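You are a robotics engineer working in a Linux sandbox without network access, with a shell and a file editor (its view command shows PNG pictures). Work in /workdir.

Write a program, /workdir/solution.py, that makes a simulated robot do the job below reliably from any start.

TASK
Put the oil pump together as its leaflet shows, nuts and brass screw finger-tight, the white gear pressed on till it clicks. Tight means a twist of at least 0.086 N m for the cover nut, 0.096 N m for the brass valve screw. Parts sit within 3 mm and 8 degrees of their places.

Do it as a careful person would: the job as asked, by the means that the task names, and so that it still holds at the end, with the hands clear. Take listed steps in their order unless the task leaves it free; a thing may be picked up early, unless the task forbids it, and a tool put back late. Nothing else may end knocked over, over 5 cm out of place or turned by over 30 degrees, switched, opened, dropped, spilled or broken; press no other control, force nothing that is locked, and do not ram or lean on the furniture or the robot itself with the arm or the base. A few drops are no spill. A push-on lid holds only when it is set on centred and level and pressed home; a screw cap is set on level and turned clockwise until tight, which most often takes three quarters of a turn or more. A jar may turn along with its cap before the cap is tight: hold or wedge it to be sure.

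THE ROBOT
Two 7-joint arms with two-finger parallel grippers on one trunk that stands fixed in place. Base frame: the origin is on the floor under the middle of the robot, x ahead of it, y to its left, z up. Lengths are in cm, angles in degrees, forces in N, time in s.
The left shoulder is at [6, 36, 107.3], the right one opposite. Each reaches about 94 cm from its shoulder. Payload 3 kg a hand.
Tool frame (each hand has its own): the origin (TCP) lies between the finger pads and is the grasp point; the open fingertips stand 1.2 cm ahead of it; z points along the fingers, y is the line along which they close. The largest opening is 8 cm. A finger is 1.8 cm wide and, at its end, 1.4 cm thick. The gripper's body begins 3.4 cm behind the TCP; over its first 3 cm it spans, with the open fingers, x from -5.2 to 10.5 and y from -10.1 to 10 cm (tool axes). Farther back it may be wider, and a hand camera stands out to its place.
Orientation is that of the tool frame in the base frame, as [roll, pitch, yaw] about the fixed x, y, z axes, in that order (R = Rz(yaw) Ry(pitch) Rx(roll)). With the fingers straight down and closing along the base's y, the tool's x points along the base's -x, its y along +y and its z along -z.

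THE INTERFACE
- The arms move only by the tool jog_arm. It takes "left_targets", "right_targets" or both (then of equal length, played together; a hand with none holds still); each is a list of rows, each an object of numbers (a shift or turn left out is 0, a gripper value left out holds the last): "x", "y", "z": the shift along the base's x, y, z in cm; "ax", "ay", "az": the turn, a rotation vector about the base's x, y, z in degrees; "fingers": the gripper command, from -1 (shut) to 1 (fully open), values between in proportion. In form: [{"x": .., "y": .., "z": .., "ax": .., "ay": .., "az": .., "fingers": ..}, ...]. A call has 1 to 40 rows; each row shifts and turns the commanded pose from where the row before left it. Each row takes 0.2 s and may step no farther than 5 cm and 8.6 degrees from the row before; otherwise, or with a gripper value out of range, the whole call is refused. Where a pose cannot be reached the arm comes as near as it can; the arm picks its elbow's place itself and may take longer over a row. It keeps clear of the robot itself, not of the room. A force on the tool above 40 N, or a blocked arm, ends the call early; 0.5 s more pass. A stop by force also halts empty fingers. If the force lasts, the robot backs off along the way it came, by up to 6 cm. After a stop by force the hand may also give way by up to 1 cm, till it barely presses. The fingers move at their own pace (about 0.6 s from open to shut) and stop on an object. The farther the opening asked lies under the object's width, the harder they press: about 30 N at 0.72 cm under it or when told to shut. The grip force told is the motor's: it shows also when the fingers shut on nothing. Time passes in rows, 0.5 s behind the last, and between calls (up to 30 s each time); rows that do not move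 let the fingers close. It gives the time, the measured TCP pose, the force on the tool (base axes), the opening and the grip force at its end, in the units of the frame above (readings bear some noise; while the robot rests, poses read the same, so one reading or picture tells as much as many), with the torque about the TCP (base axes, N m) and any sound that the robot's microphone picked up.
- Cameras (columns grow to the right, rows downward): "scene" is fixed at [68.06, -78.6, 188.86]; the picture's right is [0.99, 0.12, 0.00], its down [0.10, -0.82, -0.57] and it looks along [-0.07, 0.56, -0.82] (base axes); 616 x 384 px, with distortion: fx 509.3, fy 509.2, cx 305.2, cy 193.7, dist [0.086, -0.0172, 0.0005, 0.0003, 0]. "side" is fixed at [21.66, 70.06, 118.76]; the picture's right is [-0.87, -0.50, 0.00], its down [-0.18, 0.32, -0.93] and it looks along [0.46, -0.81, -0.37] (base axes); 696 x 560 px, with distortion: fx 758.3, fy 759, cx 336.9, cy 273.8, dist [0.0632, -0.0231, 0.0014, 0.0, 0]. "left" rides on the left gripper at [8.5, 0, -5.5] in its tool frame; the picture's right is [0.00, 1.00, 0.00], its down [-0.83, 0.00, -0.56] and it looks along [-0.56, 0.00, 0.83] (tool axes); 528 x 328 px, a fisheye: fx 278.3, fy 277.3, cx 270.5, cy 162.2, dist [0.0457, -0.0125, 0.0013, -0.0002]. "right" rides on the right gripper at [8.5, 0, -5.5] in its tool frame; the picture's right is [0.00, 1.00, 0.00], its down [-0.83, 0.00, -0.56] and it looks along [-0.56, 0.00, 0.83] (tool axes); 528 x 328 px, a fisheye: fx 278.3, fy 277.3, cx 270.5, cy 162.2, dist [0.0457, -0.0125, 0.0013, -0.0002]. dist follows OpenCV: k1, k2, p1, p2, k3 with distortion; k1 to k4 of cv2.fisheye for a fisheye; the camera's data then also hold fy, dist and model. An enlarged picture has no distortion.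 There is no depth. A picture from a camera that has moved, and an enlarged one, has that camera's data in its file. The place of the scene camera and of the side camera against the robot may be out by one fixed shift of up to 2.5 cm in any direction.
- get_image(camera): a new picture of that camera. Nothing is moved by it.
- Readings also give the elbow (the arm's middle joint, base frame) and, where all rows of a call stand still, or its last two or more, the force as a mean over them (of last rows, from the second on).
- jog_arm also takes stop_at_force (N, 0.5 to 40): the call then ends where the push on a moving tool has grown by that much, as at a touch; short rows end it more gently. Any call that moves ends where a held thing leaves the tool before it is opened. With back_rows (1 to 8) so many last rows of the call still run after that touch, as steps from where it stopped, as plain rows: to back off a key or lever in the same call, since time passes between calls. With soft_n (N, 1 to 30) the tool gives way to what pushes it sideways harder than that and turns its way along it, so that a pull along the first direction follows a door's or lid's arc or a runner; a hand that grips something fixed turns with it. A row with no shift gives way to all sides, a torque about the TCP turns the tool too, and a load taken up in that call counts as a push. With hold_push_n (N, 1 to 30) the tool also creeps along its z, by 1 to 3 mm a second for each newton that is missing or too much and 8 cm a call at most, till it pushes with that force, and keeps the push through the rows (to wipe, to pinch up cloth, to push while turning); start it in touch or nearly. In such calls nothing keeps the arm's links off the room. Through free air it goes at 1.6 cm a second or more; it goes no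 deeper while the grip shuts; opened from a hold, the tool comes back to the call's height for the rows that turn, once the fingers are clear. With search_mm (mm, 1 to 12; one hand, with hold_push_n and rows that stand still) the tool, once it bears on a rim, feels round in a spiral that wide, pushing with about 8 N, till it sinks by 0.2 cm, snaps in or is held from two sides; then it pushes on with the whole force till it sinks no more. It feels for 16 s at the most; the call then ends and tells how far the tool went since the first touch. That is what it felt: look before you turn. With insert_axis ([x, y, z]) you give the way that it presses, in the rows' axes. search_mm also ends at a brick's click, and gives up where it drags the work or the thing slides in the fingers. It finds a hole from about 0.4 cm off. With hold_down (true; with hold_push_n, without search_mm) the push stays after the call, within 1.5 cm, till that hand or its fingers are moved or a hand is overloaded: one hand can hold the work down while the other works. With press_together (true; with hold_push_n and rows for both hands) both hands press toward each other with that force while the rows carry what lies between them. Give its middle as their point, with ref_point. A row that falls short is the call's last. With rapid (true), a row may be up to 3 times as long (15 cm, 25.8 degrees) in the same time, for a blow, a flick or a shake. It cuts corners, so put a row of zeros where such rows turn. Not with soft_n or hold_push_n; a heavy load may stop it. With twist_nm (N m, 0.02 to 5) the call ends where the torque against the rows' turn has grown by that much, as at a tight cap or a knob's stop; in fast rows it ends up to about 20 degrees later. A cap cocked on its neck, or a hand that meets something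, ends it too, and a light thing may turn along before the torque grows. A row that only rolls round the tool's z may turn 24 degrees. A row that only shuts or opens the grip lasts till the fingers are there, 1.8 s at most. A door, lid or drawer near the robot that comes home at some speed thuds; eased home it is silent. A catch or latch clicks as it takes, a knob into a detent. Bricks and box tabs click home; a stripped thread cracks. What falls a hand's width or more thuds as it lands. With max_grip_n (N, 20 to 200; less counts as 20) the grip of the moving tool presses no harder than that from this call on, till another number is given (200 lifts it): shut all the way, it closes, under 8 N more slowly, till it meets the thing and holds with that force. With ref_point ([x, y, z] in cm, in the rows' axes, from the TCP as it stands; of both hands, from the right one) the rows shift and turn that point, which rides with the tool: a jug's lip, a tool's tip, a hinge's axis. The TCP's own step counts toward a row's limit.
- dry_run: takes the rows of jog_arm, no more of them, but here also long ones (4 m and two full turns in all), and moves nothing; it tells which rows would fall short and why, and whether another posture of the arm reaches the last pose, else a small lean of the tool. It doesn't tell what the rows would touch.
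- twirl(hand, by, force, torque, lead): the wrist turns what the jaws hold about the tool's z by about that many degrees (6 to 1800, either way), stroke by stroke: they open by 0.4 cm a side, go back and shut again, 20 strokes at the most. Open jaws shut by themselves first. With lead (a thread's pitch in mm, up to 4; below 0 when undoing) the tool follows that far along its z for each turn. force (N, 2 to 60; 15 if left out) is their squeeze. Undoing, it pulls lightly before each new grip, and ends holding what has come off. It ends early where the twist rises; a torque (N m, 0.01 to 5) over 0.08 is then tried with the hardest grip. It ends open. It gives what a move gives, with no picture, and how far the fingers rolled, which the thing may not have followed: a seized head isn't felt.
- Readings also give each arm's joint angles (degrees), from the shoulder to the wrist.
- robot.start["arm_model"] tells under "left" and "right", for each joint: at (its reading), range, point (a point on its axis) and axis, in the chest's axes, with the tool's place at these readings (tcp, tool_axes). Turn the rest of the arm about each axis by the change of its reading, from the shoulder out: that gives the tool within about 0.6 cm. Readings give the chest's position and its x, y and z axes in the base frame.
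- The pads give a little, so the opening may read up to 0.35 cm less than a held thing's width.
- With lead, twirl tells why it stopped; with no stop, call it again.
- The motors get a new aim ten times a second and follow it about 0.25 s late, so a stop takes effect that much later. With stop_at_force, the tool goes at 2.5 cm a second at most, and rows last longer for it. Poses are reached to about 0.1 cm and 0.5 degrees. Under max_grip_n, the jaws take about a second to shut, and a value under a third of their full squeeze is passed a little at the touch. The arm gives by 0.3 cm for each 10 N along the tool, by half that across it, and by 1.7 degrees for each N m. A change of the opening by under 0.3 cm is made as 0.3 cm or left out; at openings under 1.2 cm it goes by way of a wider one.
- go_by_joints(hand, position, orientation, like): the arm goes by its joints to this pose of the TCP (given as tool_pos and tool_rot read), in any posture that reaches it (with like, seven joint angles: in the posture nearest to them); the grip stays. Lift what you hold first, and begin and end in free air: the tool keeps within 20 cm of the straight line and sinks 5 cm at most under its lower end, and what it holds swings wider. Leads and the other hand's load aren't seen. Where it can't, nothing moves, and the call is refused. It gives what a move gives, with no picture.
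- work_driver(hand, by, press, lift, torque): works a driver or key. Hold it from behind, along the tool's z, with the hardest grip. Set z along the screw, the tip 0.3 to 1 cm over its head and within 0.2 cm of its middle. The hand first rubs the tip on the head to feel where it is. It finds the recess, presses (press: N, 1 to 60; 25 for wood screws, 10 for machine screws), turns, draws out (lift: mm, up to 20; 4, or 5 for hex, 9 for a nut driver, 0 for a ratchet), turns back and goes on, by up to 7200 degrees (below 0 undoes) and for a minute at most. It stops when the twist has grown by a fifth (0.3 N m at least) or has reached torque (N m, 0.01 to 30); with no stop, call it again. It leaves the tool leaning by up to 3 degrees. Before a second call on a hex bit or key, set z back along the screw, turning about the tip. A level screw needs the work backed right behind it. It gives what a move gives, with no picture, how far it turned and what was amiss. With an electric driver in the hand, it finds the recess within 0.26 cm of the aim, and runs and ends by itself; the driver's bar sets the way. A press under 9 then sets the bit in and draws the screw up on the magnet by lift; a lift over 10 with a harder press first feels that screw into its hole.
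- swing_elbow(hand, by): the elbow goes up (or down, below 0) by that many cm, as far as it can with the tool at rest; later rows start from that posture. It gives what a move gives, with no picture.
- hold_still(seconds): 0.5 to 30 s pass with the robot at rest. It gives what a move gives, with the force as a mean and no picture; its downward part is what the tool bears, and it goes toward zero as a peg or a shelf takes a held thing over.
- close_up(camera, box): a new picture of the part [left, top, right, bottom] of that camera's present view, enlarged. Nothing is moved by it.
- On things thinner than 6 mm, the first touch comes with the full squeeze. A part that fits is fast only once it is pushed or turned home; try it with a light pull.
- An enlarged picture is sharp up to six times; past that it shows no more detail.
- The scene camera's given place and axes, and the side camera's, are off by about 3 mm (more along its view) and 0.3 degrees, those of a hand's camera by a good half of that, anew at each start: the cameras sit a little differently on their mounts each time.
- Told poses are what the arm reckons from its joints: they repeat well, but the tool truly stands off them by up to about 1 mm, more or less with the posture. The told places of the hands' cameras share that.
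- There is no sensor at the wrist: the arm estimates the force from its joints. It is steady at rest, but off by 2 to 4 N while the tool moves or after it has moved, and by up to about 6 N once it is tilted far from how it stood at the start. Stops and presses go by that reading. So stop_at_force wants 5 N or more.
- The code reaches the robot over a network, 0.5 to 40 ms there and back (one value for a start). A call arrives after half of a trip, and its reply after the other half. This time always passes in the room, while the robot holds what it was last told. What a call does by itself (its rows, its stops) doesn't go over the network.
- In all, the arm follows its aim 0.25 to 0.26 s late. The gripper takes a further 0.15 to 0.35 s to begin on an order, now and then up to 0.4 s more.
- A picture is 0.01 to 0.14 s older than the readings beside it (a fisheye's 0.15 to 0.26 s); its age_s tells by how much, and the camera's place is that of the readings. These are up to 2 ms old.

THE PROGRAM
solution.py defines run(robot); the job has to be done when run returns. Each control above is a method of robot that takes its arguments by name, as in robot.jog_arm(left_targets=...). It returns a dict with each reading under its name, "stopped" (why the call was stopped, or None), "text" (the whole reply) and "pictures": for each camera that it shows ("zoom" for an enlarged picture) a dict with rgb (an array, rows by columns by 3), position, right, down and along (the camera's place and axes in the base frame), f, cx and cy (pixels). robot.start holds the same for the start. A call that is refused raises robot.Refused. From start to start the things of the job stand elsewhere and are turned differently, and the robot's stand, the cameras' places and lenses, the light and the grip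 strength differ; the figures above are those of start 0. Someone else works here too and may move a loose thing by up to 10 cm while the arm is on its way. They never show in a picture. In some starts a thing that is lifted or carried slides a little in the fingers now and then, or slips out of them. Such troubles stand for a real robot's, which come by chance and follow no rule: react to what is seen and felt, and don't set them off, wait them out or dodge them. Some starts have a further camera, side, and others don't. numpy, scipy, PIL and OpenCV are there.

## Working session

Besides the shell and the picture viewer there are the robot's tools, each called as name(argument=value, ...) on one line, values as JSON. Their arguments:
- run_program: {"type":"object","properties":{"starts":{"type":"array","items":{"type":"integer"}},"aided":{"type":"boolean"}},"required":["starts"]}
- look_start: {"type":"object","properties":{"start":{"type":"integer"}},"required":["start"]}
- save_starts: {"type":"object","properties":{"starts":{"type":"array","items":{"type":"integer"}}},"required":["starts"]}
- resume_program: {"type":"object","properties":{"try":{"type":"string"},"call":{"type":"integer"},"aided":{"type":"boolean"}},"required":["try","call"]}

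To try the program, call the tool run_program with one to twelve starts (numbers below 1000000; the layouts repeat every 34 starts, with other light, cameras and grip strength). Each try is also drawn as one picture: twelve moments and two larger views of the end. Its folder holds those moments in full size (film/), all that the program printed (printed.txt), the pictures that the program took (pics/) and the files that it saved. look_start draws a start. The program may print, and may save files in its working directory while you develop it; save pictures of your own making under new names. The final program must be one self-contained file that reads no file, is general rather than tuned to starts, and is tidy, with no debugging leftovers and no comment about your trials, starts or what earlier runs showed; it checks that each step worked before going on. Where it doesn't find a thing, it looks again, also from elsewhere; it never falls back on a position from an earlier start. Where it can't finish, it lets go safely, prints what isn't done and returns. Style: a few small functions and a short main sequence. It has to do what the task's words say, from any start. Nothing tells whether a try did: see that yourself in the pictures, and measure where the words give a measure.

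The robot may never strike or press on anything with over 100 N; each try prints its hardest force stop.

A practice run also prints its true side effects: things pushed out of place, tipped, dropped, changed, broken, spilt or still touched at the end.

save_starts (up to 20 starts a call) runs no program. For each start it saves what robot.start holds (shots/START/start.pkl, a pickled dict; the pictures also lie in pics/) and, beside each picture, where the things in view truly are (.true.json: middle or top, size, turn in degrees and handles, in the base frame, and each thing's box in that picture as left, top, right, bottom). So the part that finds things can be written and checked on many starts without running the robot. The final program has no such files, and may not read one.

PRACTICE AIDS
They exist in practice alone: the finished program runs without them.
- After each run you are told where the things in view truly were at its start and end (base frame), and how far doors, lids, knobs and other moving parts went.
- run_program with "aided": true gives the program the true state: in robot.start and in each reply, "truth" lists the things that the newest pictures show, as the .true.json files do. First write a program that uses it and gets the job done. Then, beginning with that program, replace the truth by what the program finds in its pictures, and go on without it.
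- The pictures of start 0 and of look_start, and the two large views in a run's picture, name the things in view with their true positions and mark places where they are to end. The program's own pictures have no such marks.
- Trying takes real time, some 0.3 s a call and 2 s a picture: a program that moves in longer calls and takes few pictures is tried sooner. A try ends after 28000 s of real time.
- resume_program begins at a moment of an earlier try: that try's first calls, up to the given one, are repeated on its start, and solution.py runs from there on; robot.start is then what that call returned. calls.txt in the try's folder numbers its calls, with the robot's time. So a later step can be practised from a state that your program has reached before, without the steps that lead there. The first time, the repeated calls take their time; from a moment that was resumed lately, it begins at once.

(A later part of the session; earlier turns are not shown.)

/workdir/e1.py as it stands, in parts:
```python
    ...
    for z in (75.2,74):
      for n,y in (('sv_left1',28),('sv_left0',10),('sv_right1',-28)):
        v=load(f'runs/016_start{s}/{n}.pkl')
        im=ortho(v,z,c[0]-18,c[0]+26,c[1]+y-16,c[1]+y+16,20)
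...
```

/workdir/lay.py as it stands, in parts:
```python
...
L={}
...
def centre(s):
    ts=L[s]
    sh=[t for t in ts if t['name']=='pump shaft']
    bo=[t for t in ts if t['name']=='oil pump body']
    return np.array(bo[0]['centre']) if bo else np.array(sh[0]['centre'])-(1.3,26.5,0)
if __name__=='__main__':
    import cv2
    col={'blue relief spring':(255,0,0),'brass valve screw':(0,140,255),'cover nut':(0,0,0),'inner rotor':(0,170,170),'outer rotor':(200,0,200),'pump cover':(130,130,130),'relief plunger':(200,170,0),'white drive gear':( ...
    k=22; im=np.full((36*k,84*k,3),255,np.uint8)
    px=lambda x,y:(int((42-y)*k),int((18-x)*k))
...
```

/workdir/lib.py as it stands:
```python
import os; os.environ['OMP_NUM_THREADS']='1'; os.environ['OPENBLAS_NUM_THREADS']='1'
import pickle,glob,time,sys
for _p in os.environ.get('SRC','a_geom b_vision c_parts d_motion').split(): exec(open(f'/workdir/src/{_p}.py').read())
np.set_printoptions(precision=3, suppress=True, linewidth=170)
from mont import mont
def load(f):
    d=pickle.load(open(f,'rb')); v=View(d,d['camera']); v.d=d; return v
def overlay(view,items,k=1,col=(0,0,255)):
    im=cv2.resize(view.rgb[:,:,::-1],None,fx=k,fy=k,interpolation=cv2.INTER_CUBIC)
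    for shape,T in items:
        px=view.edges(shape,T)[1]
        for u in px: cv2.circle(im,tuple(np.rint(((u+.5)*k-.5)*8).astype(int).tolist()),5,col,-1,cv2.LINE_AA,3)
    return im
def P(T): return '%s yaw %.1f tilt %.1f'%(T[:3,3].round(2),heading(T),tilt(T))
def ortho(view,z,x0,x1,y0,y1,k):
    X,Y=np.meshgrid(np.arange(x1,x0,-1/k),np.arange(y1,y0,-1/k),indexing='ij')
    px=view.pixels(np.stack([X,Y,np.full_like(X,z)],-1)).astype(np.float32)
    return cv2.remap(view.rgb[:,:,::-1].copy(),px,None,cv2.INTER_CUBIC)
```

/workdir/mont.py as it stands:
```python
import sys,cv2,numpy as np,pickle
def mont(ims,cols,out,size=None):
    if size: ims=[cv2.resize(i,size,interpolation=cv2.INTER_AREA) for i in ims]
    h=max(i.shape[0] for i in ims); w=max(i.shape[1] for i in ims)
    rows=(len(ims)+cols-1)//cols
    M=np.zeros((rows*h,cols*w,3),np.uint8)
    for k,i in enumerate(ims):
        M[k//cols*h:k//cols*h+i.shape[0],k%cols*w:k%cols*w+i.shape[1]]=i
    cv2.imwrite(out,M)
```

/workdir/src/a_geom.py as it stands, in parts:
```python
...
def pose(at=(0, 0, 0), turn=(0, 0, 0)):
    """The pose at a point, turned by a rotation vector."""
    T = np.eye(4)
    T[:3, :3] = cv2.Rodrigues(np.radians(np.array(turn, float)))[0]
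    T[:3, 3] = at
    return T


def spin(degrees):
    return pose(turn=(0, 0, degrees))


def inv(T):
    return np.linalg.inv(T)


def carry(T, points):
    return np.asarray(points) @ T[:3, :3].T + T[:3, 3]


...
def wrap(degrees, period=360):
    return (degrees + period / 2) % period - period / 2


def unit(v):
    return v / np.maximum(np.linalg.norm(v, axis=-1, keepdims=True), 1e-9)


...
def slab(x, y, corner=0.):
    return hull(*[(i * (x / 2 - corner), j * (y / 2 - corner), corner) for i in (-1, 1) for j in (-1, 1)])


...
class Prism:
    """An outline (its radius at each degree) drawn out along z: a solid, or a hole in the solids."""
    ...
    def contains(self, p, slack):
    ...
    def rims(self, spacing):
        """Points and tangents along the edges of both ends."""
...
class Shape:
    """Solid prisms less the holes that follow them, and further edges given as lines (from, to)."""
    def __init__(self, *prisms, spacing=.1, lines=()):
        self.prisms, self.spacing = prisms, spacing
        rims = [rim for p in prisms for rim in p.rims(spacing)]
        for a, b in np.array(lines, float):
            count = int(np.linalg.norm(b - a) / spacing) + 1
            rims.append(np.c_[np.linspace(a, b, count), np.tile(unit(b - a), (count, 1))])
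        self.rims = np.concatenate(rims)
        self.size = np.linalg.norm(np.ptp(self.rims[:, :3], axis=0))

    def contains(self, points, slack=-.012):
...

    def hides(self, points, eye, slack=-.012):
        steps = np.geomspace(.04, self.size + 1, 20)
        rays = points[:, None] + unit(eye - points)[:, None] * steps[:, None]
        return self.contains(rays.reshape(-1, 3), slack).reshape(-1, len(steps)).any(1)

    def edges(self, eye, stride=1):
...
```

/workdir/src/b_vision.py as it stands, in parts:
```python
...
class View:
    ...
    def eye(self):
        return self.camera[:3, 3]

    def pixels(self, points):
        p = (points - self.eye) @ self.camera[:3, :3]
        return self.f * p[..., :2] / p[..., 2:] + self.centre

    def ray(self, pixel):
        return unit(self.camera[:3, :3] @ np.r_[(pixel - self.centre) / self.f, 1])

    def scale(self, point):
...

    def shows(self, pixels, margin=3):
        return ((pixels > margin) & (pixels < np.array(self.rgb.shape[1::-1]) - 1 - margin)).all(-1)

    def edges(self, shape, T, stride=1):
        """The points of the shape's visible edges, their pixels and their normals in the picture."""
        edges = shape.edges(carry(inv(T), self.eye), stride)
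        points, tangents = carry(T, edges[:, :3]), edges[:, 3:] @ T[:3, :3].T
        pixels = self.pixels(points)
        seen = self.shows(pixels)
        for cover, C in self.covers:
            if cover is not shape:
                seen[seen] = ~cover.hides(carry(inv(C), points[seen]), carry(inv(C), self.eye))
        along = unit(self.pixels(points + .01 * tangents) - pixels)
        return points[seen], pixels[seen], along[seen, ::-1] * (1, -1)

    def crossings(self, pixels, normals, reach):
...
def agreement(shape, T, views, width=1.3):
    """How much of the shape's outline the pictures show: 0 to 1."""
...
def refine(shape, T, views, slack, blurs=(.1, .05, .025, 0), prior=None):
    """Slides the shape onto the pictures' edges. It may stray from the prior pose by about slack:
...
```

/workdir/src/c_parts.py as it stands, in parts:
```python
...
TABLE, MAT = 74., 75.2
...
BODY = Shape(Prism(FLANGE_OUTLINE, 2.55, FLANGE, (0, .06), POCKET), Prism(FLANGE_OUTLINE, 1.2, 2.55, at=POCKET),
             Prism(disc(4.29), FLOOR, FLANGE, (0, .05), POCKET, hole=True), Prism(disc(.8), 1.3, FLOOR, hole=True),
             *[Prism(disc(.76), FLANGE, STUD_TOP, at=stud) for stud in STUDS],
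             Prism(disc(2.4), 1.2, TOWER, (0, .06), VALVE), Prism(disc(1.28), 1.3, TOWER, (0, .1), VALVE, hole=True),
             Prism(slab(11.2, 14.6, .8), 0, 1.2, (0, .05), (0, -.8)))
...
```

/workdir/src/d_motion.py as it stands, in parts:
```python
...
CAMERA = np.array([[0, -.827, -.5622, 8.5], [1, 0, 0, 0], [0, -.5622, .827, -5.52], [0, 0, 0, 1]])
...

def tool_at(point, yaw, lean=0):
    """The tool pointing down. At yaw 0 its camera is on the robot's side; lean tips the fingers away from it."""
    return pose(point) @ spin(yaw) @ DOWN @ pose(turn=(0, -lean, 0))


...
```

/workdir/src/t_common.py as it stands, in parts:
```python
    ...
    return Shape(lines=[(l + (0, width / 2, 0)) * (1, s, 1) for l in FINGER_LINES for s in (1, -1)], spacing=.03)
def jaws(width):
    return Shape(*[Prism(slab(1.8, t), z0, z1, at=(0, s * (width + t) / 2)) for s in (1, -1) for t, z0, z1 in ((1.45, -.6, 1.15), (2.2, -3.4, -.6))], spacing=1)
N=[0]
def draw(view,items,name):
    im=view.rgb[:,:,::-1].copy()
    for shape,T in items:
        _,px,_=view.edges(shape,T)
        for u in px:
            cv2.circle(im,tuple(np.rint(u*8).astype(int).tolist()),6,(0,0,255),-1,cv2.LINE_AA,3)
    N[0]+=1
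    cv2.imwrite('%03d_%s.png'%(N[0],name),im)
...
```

View /workdir/v/a.png

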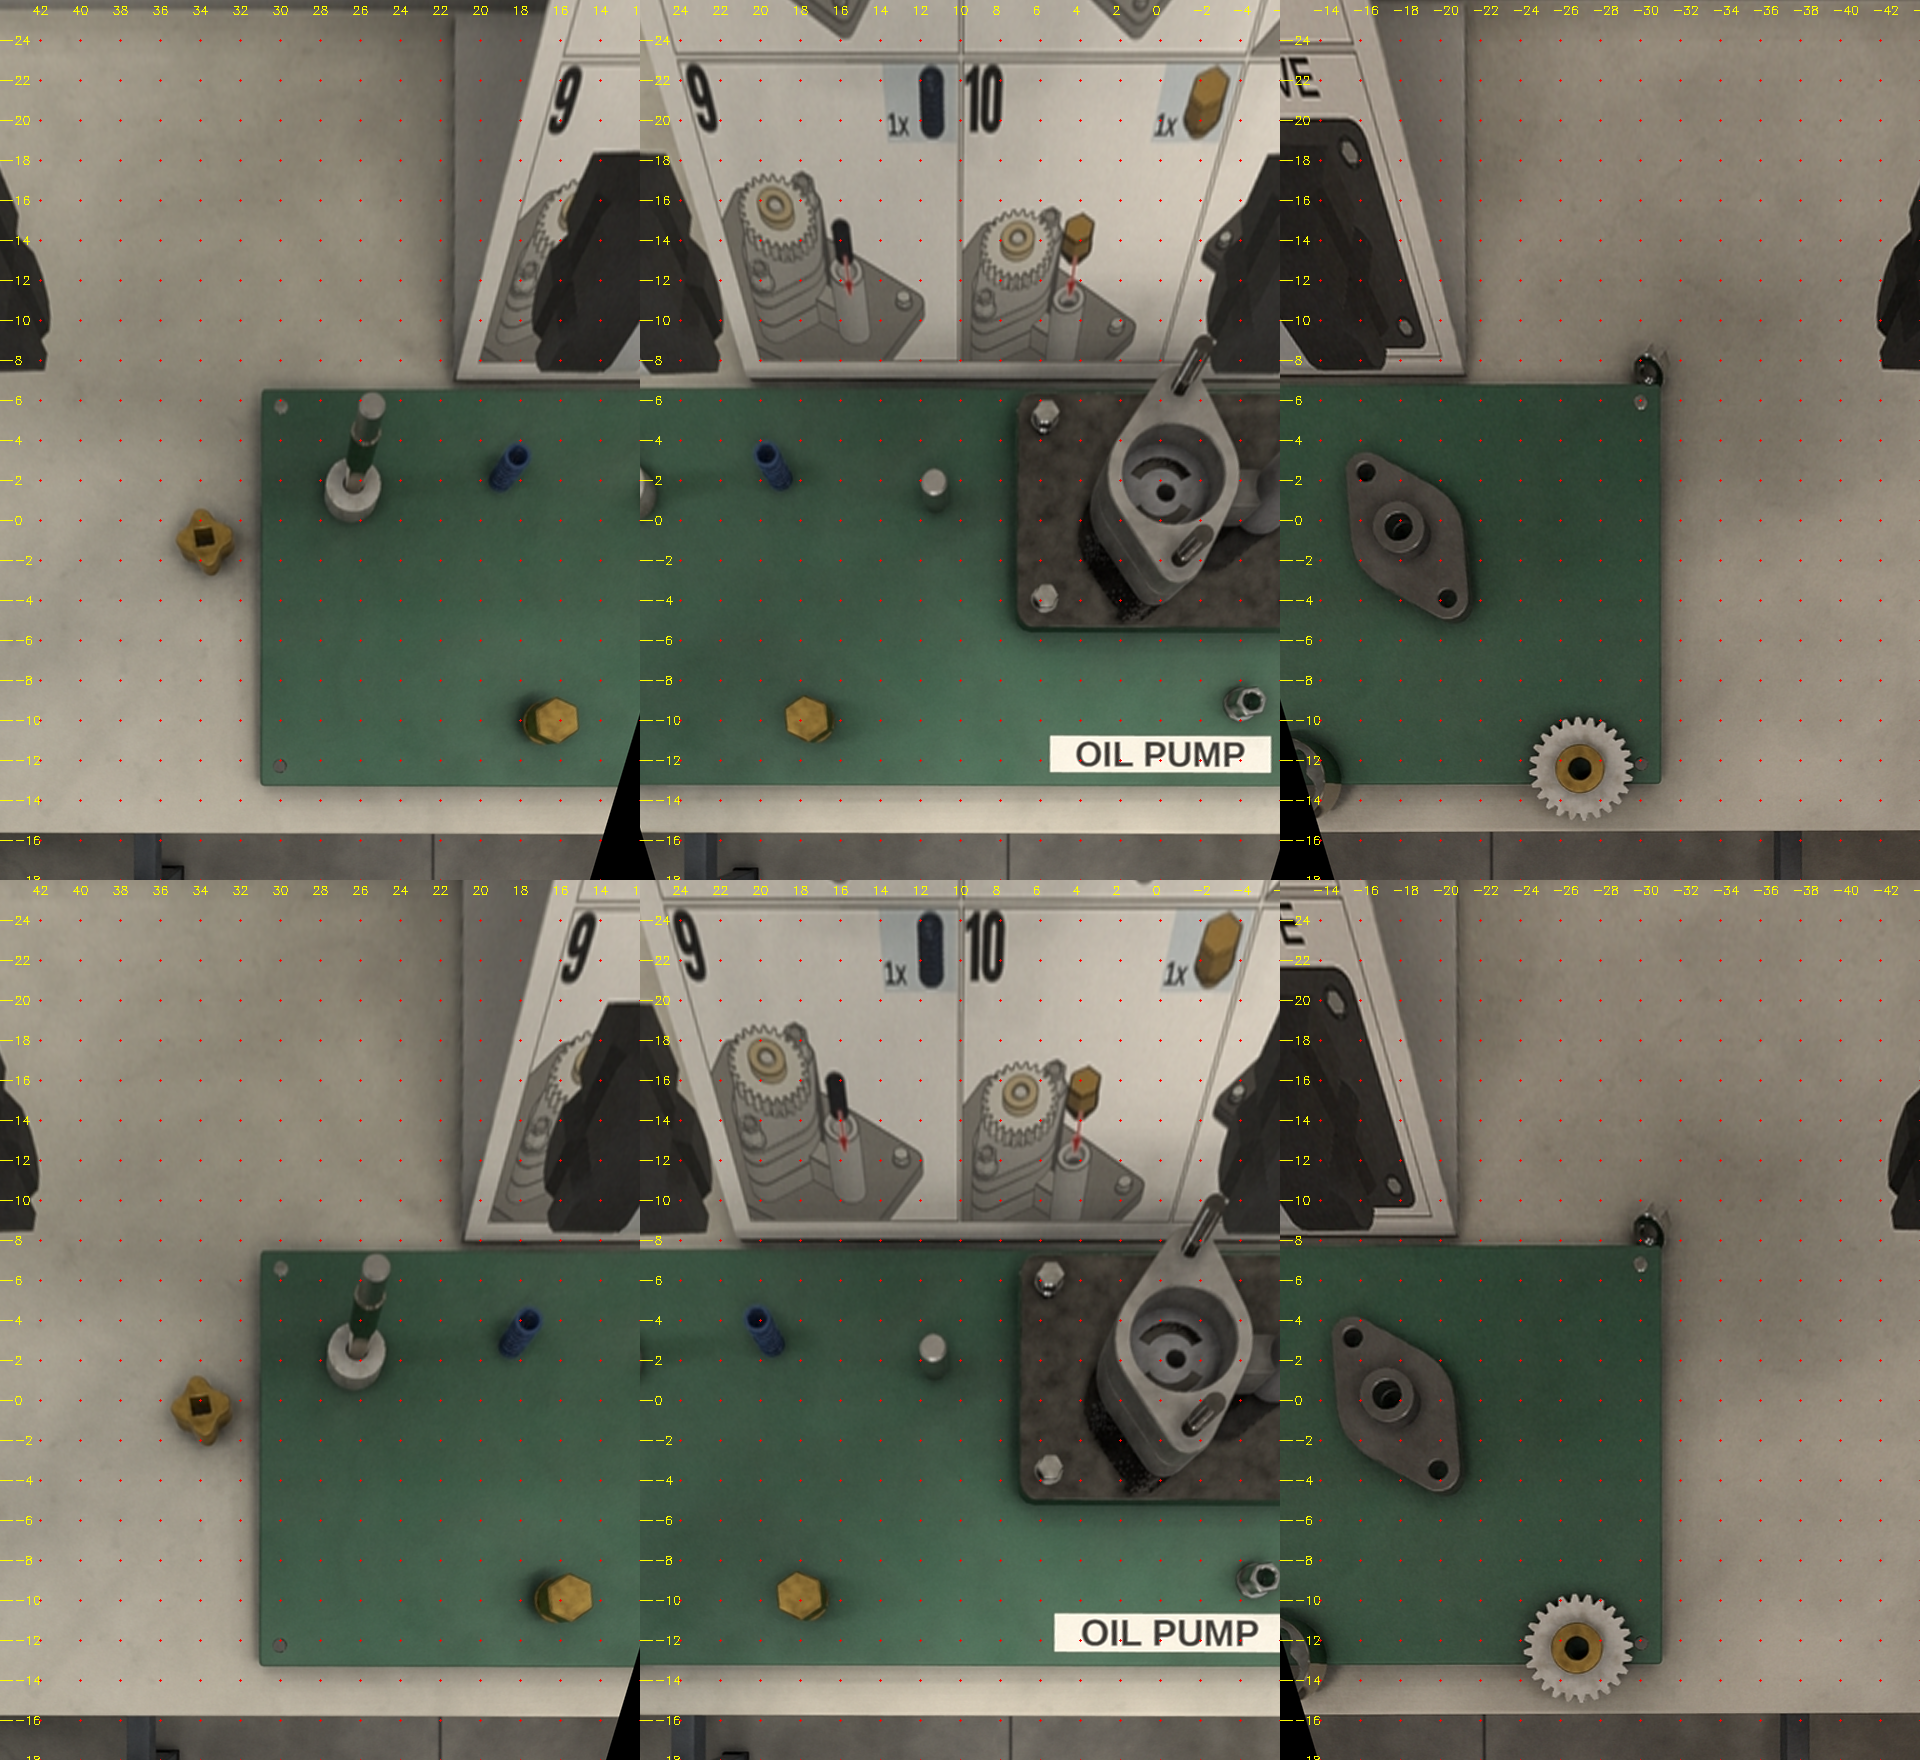

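```bash
cd /workdir; cat > e2.py <<'E'
from lib import *
import lay
s=0;c=lay.centre(s); ims=[]
a=np.radians(float(sys.argv[1]))
for n in ('sv_left0','sv_right0','sv_left1','over_right','wide_left','wide_right'):
    v=load(f'runs/016_start{s}/{n}.pkl'); k=14
    U,Y=np.meshgrid(np.arange(32,-2,-1/k),np.arange(23,-23,-1/k),indexing='ij')
    px=v.pixels(np.stack([c[0]+7.8+U*np.sin(a),c[1]+Y,74.4+U*np.cos(a)],-1)).astype(np.float32)
    im=cv2.remap(v.rgb[:,:,::-1].copy(),px,None,cv2.INTER_CUBIC)
    for u in range(0,32,2):
        cv2.putText(im,str(u),(0,(32-u)*k+4),0,.4,(0,255,255))
        for y in range(-22,23,2): cv2.circle(im,((23-y)*k,(32-u)*k),1,(0,0,255),-1)
    for y in range(-22,23,4): cv2.putText(im,str(y),((23-y)*k-8,12),0,.4,(0,255,255))
    ims.append(im)
mont(ims,3,'v/a.png')
E
python3 e2.py 30
```

```text
(no output)
```

View /workdir/v/a.png

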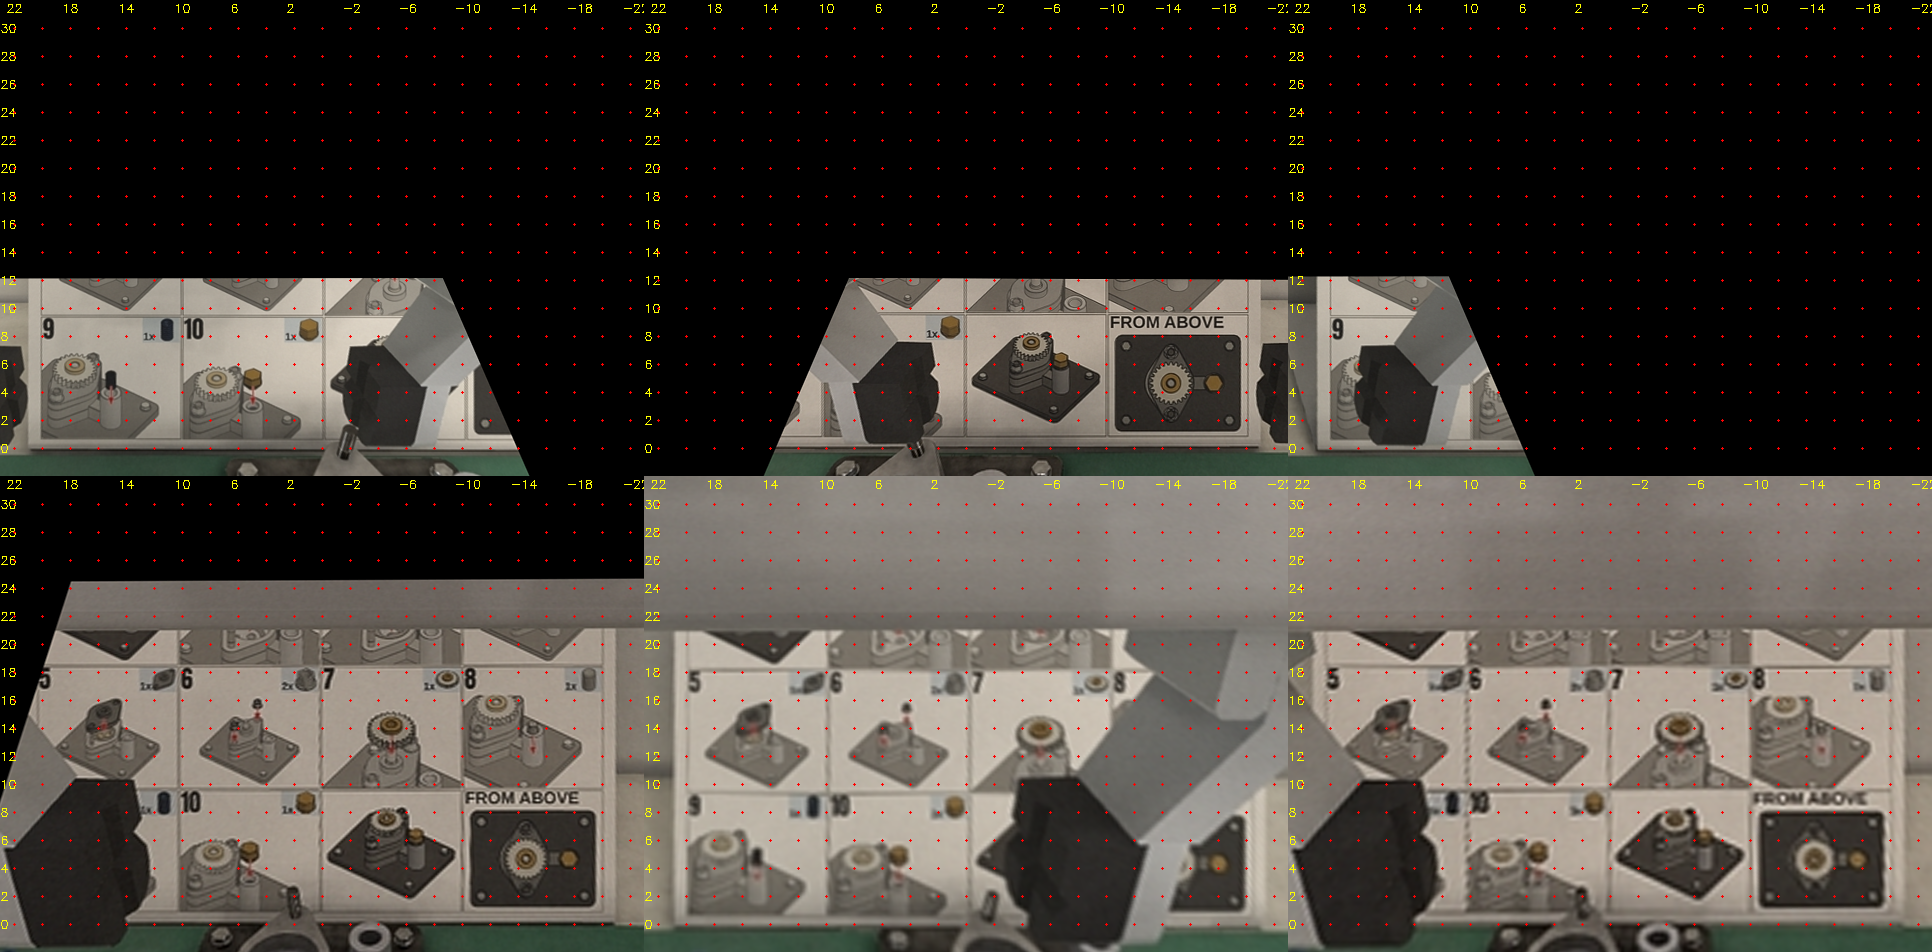

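```bash
cd /workdir; cp -r src src_old1; python3 - <<'E'
s=open('src/a_geom.py').read()
s=s.replace('''        self.size = np.linalg.norm(np.ptp(self.rims[:, :3], axis=0))
''','''        self.box = np.array([self.rims[:, :3].min(0), self.rims[:, :3].max(0)])
        self.middle, self.size = self.box.mean(0), np.ptp(self.box, axis=0).max()
''')
s=s.replace('''    def hides(self, points, eye, slack=-.012):
        steps = np.geomspace(.04, self.size + 1, 20)
        rays = points[:, None] + unit(eye - points)[:, None] * steps[:, None]
        return self.contains(rays.reshape(-1, 3), slack).reshape(-1, len(steps)).any(1)
''','''    def hides(self, points, eye):
        way = unit(eye - points) + 1e-9
        walls = (self.box[:, None] - points) / way
        near, far = walls.min(0).max(1).clip(.04), walls.max(0).min(1)
        hidden = near < far
        steps = near[hidden, None] + (far - near)[hidden, None] * np.linspace(0, 1, 14) ** 2
        rays = points[hidden, None] + way[hidden, None] * steps[..., None]
        hidden[hidden] = self.contains(rays.reshape(-1, 3)).reshape(-1, 14).any(1)
        return hidden
''')
s=s.replace("import cv2\nimport numpy as np\n","from functools import cached_property\nfrom itertools import product\n\nimport cv2\nimport numpy as np\n")
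open('src/a_geom.py','w').write(s)
s=open('src/b_vision.py').read()
s=s.replace('''    def ray(self, pixel):
        return unit(self.camera[:3, :3] @ np.r_[(pixel - self.centre) / self.f, 1])
''','''    def point(self, pixel, z):
        """The point at height z that is seen at this pixel."""
        ray = self.camera[:3, :3] @ np.r_[(pixel - self.centre) / self.f, 1]
        return self.eye + ray * (z - self.eye[2]) / ray[2]

    def sample(self, image, points):
        return cv2.remap(image, self.pixels(points).astype(np.float32), None, cv2.INTER_LINEAR)
''')
s=s.replace('''    def edges(self, shape, T, stride=1):
        """The points of the shape's visible edges, their pixels and their normals in the picture."""
        edges = shape.edges(carry(inv(T), self.eye), stride)
        points, tangents = carry(T, edges[:, :3]), edges[:, 3:] @ T[:3, :3].T
        pixels = self.pixels(points)
        seen = self.shows(pixels)
        for cover, C in self.covers:
            if cover is not shape:
                seen[seen] = ~cover.hides(carry(inv(C), points[seen]), carry(inv(C), self.eye))
        along = unit(self.pixels(points + .01 * tangents) - pixels)
        return points[seen], pixels[seen], along[seen, ::-1] * (1, -1)
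''','''    def sees(self, points):
        pixels = self.pixels(points)
        seen = ((pixels > 3) & (pixels < np.array(self.rgb.shape[1::-1]) - 4)).all(1)
        seen &= (points - self.eye) @ self.camera[:3, 2] > 0
        for shape, T in self.covers:
            seen[seen] = ~shape.hides(carry(inv(T), points[seen]), carry(inv(T), self.eye))
        return seen

    def edges(self, shape, T, stride=1, whole=False):
        """The points of the shape's visible edges, their pixels and their normals in the picture."""
        edges = shape.edges(carry(inv(T), self.eye), stride)
        points, tangents = carry(T, edges[:, :3]), edges[:, 3:] @ T[:3, :3].T
        pixels = self.pixels(points)
        along = unit(self.pixels(points + .01 * tangents) - pixels)
        seen = slice(None) if whole else self.sees(points)
        return points[seen], pixels[seen], along[seen, ::-1] * (1, -1)

    @cached_property
    def tensor(self):
        return [(a * b).sum(2) for a, b in ((self.gx, self.gx), (self.gy, self.gy), (self.gx, self.gy))]

    @cached_property
    def gaps(self):
        """For each of eight directions, how far each pixel is from an edge that runs that way."""
        xx, yy, xy = self.tensor
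        angle, steep = np.arctan2(2 * xy, xx - yy) / 2, np.sqrt(xx + yy) * 100
        least = max(10, 2.5 * np.median(steep))
        slopes = [(steep * part(angle)).astype(np.int16) for part in (np.cos, np.sin)]
        lines = cv2.Canny(*slopes, least, 1.6 * least, L2gradient=True) > 0
        others = [~lines | (np.abs(wrap(np.degrees(angle) - k * 22.5, 180)) > 20) for k in range(8)]
        return np.array([cv2.distanceTransform(other.astype(np.uint8), cv2.DIST_L2, 3) for other in others])

    def corners(self, blur):
        """How strongly edges of different directions meet near each pixel."""
        xx, yy, xy = (cv2.GaussianBlur(t, (0, 0), blur) for t in self.tensor)
        return np.sqrt(((xx + yy) / 2 - np.hypot((xx - yy) / 2, xy)).clip(0))
''')
s=s.replace('''    def shows(self, pixels, margin=3):
        return ((pixels > margin) & (pixels < np.array(self.rgb.shape[1::-1]) - 1 - margin)).all(-1)

''','')
s+='''

def search(shape, poses, view, reach, blur):
    """Shifts the shape across the picture from each pose, by up to reach. Gives the best places first."""
    scale = view.scale(poses[0][:3, 3])
    step = max(1, int(blur * scale))
    n = int(reach * scale / step) + 1
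    near = np.exp(-.5 * (view.gaps[:, ::step, ::step] / (blur * scale)) ** 2)
    near = np.pad(near, ((0, 0), (2 * n, 2 * n), (2 * n, 2 * n)), constant_values=.2)
    windows = np.lib.stride_tricks.sliding_window_view(near, (2 * n + 1, 2 * n + 1), (1, 2))
    found = []
    for T in poses:
        _, pixels, normals = view.edges(shape, T, len(shape.rims) // 250 + 1, whole=True)
        column, row = (np.rint(pixels / step).astype(int) + n).clip(0, np.array(windows.shape[2:0:-1]) - 1).T
        direction = np.rint(np.degrees(np.arctan2(normals[:, 1], normals[:, 0])) / 22.5).astype(int) % 8
        scores = windows[direction, row, column].mean(0)
        shift = (np.array(np.unravel_index(scores.argmax(), scores.shape))[::-1] - n) * step
        middle = carry(T, shape.middle)
        found.append((scores.max(), pose(view.point(view.pixels(middle) + shift, middle[2]) - middle) @ T))
    return [T for _, T in sorted(found, key=lambda f: -f[0])]
'''
open('src/b_vision.py','w').write(s)
s=open('src/c_parts.py').read()
s+='''
PAD = Shape(Prism(slab(20, 62, .3), TABLE - MAT, 0), spacing=.3)
EASEL = Shape(*[Prism(slab(19.3 - .577 * z, 42), z, z + 2.4, at=(9.65 + .289 * z, 0)) for z in range(0, 26, 2)],
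              spacing=5)
PRINT = Shape(lines=np.array([((u, y), (v, w)) for u, v, y, w in
                              [(0, 20, y, y) for y in (-21, -10.1, 0, 10.1, 21)] +
                              [(u, u, -20, 20) for u in (0, 9.55, 18.4)] +
                              [(1.4, 8, y, y) for y in (-10.5, -19.5)] + [(u, u, -10.7, -19.3) for u in (1.2, 8.1)]])
              @ [[.5, 0, .866], [0, 1, 0]] + (0, 0, .4), spacing=.3)
'''
open('src/c_parts.py','w').write(s)
s=open('src/d_motion.py').read()
s=s.replace('''

def tool_at(''','''

def jaws(width):
    """The fingers at this opening and the palm, as far as they hide things from the hand's camera."""
    return Shape(*[Prism(slab(1.8, thick), z0, z1, at=(0, side * (width + thick) / 2)) for side in (1, -1)
                   for thick, z0, z1 in ((1.45, -.6, 1.15), (2.1, -2, -.6), (2.8, -3.4, -2))],
                 Prism(slab(4.2, 20), -5, -3.3), spacing=.5)


def tool_at(''')
open('src/d_motion.py','w').write(s)
E
cat > e3.py <<'E'
from lib import *
import lay
def grid(x,y,z,step):
    return np.stack(np.broadcast_arrays(np.arange(*x,step)[:,None],np.arange(*y,step),z),-1)
def find_mat(view):
    points=grid((40,100),(-60,50),MAT,.25)
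    r,g,b=np.moveaxis(cv2.blur(view.sample(view.rgb,points),(3,3))+1.,2,0)
    green=((g>1.25*r)&(g>1.1*b)).astype(np.uint8)
    green=cv2.morphologyEx(green,cv2.MORPH_OPEN,np.ones((3,3)))
    _,labels,stats,_=cv2.connectedComponentsWithStats(green)
    big=np.isin(labels,1+np.flatnonzero(stats[1:,4]>1000))
    centre,sides,angle=cv2.minAreaRect(points[big][:,:2].astype(np.float32))
    T=pose((*centre,MAT),(0,0,wrap(angle,90)))
    T1=refine(PAD,T,[view],(1,1,.02,.05,.05,2),(.6,.3,.15,0))
    inside=PAD.contains(carry(inv(T1),points.reshape(-1,3)),.1).reshape(green.shape)
    depth=cv2.distanceTransform((inside&(green==0)).astype(np.uint8),cv2.DIST_L2,3)
    return T1,sides,points.reshape(-1,3)[depth.argmax()]
ims=[]
for s in (0,6,7,24):
    c=lay.centre(s)
    for n in ('wide_right','wide_left'):
        v=load(f'runs/016_start{s}/{n}.pkl'); v.covers=[(jaws(8),v.camera@inv(CAMERA))]
        t=time.time()
        M,sides,p=find_mat(v)
        print(s,P(pose(-c*(1,1,0))@M),sides,agreement(PAD,M,[v]),p-c,time.time()-t)
        Bs=search(BODY,[pose(p)@spin(a) for a in range(0,360,6)],v,4,.3)
        Bs=[refine(BODY,B,[v],(1,1,.03,.1,.1,5),(.4,.2,.1,0)) for B in Bs[:3]]
        B=max(Bs,key=lambda B:agreement(BODY,B,[v]))
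        print('   body',P(pose(-c*(1,1,0))@B),[round(agreement(BODY,B,[v]),2) for B in Bs],time.time()-t)
        Ls=search(PRINT,[M@pose((11,y,TABLE-MAT),(0,0,a)) for y in (-4,0,4) for a in (-3,0,3)],v,2.5,.3)
        Ls=[refine(PRINT,B,[v],(1,1,.03,.1,.1,3),(.4,.2,.1,0)) for B in Ls[:3]]
        Lf=max(Ls,key=lambda B:agreement(PRINT,B,[v]))
        tl=[t for t in lay.L[s] if 'leaflet' in t['name']]
        print('   leaf',P(pose(-c*(1,1,0))@Lf),[round(agreement(PRINT,B,[v]),2) for B in Ls],time.time()-t,[(np.array(t['centre'])-c,t['yaw']) for t in tl])
        ims.append(overlay(v,[(PAD,M),(BODY,B),(PRINT,Lf)],2)[400:900])
mont(ims,2,'v/a.png')
E
python3 e3.py
```

```text
0 [-3.07  0.08 75.2 ] yaw 0.2 tilt 0.0 (60.99999237060547, 19.499996185302734) 0.7624828729860087 [ 0.8  1.5 -3. ] 0.04030299186706543
   body [ 0.02  0.82 75.21] yaw -0.4 tilt 0.1 [np.float64(0.75), np.float64(0.75), np.float64(0.75)] 0.5709302425384521
   leaf [ 7.87 -0.05 74.  ] yaw 0.1 tilt 0.0 [np.float64(0.73), np.float64(0.74), np.float64(0.73)] 0.6792902946472168 [(array([17.4,  0. ,  9.1]), -90.0)]
0 [-3.31 -0.07 75.19] yaw -0.2 tilt 0.0 (60.75, 19.5) 0.7465909737540017 [ 0.55 -2.5  -3.  ] 0.024747848510742188
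   body [-0.2   0.72 75.2 ] yaw -0.5 tilt 0.0 [np.float64(0.69), np.float64(0.69), np.float64(0.69)] 0.4915018081665039
   leaf [ 7.5  -0.06 73.99] yaw -0.4 tilt 0.0 [np.float64(0.65), np.float64(0.65), np.float64(0.64)] 0.5859506130218506 [(array([17.4,  0. ,  9.1]), -90.0)]
6 [-3.36 -0.07 75.2 ] yaw 0.3 tilt 0.0 (61.25, 20.0) 0.7779901500945154 [ 0.55 -0.75 -3.  ] 0.024976730346679688
   body [-0.15  0.69 75.22] yaw 0.5 tilt 0.0 [np.float64(0.72), np.float64(0.72), np.float64(0.72)] 0.5897998809814453
   leaf [ 7.46 -3.3  73.99] yaw 1.0 tilt 0.0 [np.float64(0.71), np.float64(0.71), np.float64(0.72)] 0.7204830646514893 [(array([17.2, -2.9,  9.1]), -89.0)]
6 [-3.26 -0.18 75.2 ] yaw 0.1 tilt 0.0 (61.25, 19.75) 0.7762314448390615 [ 0.8   0.75 -3.  ] 0.034578800201416016
   body [-0.01  0.64 75.2 ] yaw 0.5 tilt 0.1 [np.float64(0.68), np.float64(0.68), np.float64(0.68)] 0.6307618618011475
   leaf [ 7.58 -3.3  74.01] yaw 0.5 tilt 0.0 [np.float64(0.72), np.float64(0.72), np.float64(0.72)] 0.7555272579193115 [(array([17.2, -2.9,  9.1]), -89.0)]
7 [-3.12 -0.06 75.2 ] yaw 0.1 tilt 0.0 (19.749996185302734, 60.99999237060547) 0.8235429753228272 [ 1.05 -1.75 -3.1 ] 0.033179283142089844
   body [-0.09  0.71 75.2 ] yaw -0.2 tilt 0.0 [np.float64(0.67), np.float64(0.67), np.float64(0.66)] 0.6680469512939453
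   leaf [ 7.6  -0.26 74.  ] yaw 0.3 tilt 0.0 [np.float64(0.69), np.float64(0.69), np.float64(0.69)] 0.7961251735687256 []
7 [-3.04  0.02 75.2 ] yaw 0.0 tilt 0.0 (61.0, 20.0) 0.8276746090099328 [ 1.05 -2.75 -3.1 ] 0.03253316879272461
   body [ 0.02  0.66 75.19] yaw -0.6 tilt 0.0 [np.float64(0.66), np.float64(0.55), np.float64(0.66)] 0.62725830078125
   leaf [ 7.89 -0.08 74.01] yaw -0.5 tilt 0.0 [np.float64(0.66), np.float64(0.67), np.float64(0.66)] 0.7505960464477539 []
24 [-3.39  0.01 75.2 ] yaw 0.1 tilt 0.0 (19.499996185302734, 61.24999237060547) 0.7456758537540983 [ 0.55  2.   -3.  ] 0.03193354606628418
   body [-0.22  0.75 75.21] yaw 0.6 tilt 0.0 [np.float64(0.73), np.float64(0.73), np.float64(0.73)] 0.5893011093139648
   leaf [ 7.57 -0.05 74.  ] yaw 0.2 tilt 0.0 [np.float64(0.74), np.float64(0.74), np.float64(0.74)] 0.7100207805633545 [(array([17.4,  0. ,  9.1]), -90.0)]
24 [-3.29 -0.1  75.2 ] yaw -0.0 tilt 0.0 (61.5, 20.0) 0.7203745177433944 [ 0.8  -2.25 -3.  ] 0.03181052207946777
   body [-0.    0.69 75.19] yaw 0.1 tilt 0.0 [np.float64(0.73), np.float64(0.73), np.float64(0.73)] 0.5997004508972168
   leaf [ 7.81 -0.12 74.01] yaw -0.3 tilt 0.0 [np.float64(0.74), np.float64(0.74), np.float64(0.74)] 0.7211077213287354 [(array([17.4,  0. ,  9.1]), -90.0)]
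```

```bash
cd /workdir; cat > e4.py <<'E'
from lib import *
import lay
def grid(x,y,z,step):
    return np.stack(np.broadcast_arrays(np.arange(*x,step)[:,None],np.arange(*y,step),z),-1)
def spots(view,M):
    points=carry(M,grid((-13.4,20),(-44,44),0,.2))
    free=view.sees(points.reshape(-1,3)+(0,0,.05)).reshape(points.shape[:2]).astype(np.uint8)
    free=cv2.erode(free,np.ones((9,9)))
    strength=view.sample(view.corners(.35*view.scale(M[:3,3]*(1,0,1)+view.eye*(0,1,0))),points)*free
    peak=(strength==cv2.dilate(strength,np.ones((21,21))))&(strength>.04)
    o=np.argsort(-strength[peak])
    return points[peak][o],strength[peak][o],strength
ims=[]
for s in (0,6,7,24):
    c=lay.centre(s); c[2]=MAT
    M=pose(c+(-3.2,0,0)); B=pose(c+(0,.8,0)); Lf=pose(c+(7.7,-3 if s==6 else 0,-1.2))
    for n in ('sv_right1','sv_right0','sv_left0','sv_left1'):
        v=load(f'runs/016_start{s}/{n}.pkl'); v.covers=[(jaws(8),v.camera@inv(CAMERA)),(BODY,B),(EASEL,Lf)]
        t=time.time()
        p,st,S=spots(v,M); print(s,n,time.time()-t,np.median(S[S>0]))
        im=v.rgb[:,:,::-1].copy()
        for q,a in zip(p,st):
            u=tuple(v.pixels(q).astype(int).tolist()); cv2.circle(im,u,3,(0,0,255),-1); cv2.putText(im,'%d'%(a*100),(u[0]+8,u[1]),0,.5,(255,0,255),2)
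        ims.append(im[30:450])
mont(ims,4,'v/a.png')
E
python3 e4.py
```

```text
0 sv_right1 0.07885432243347168 0.038858622
0 sv_right0 0.12577605247497559 0.04191984
0 sv_left0 0.11829590797424316 0.032542314
0 sv_left1 0.09967851638793945 0.029714197
6 sv_right1 0.08104252815246582 0.043081522
6 sv_right0 0.11618733406066895 0.048387878
6 sv_left0 0.11039113998413086 0.028507926
6 sv_left1 0.10432195663452148 0.025695212
7 sv_right1 0.10365128517150879 0.0313122
7 sv_right0 0.16142678260803223 0.03470122
7 sv_left0 0.12012743949890137 0.036693096
7 sv_left1 0.07388019561767578 0.032945797
24 sv_right1 0.0740966796875 0.029217403
24 sv_right0 0.11139607429504395 0.030762041
24 sv_left0 0.1156301498413086 0.044519544
24 sv_left1 0.07824206352233887 0.03923936
```

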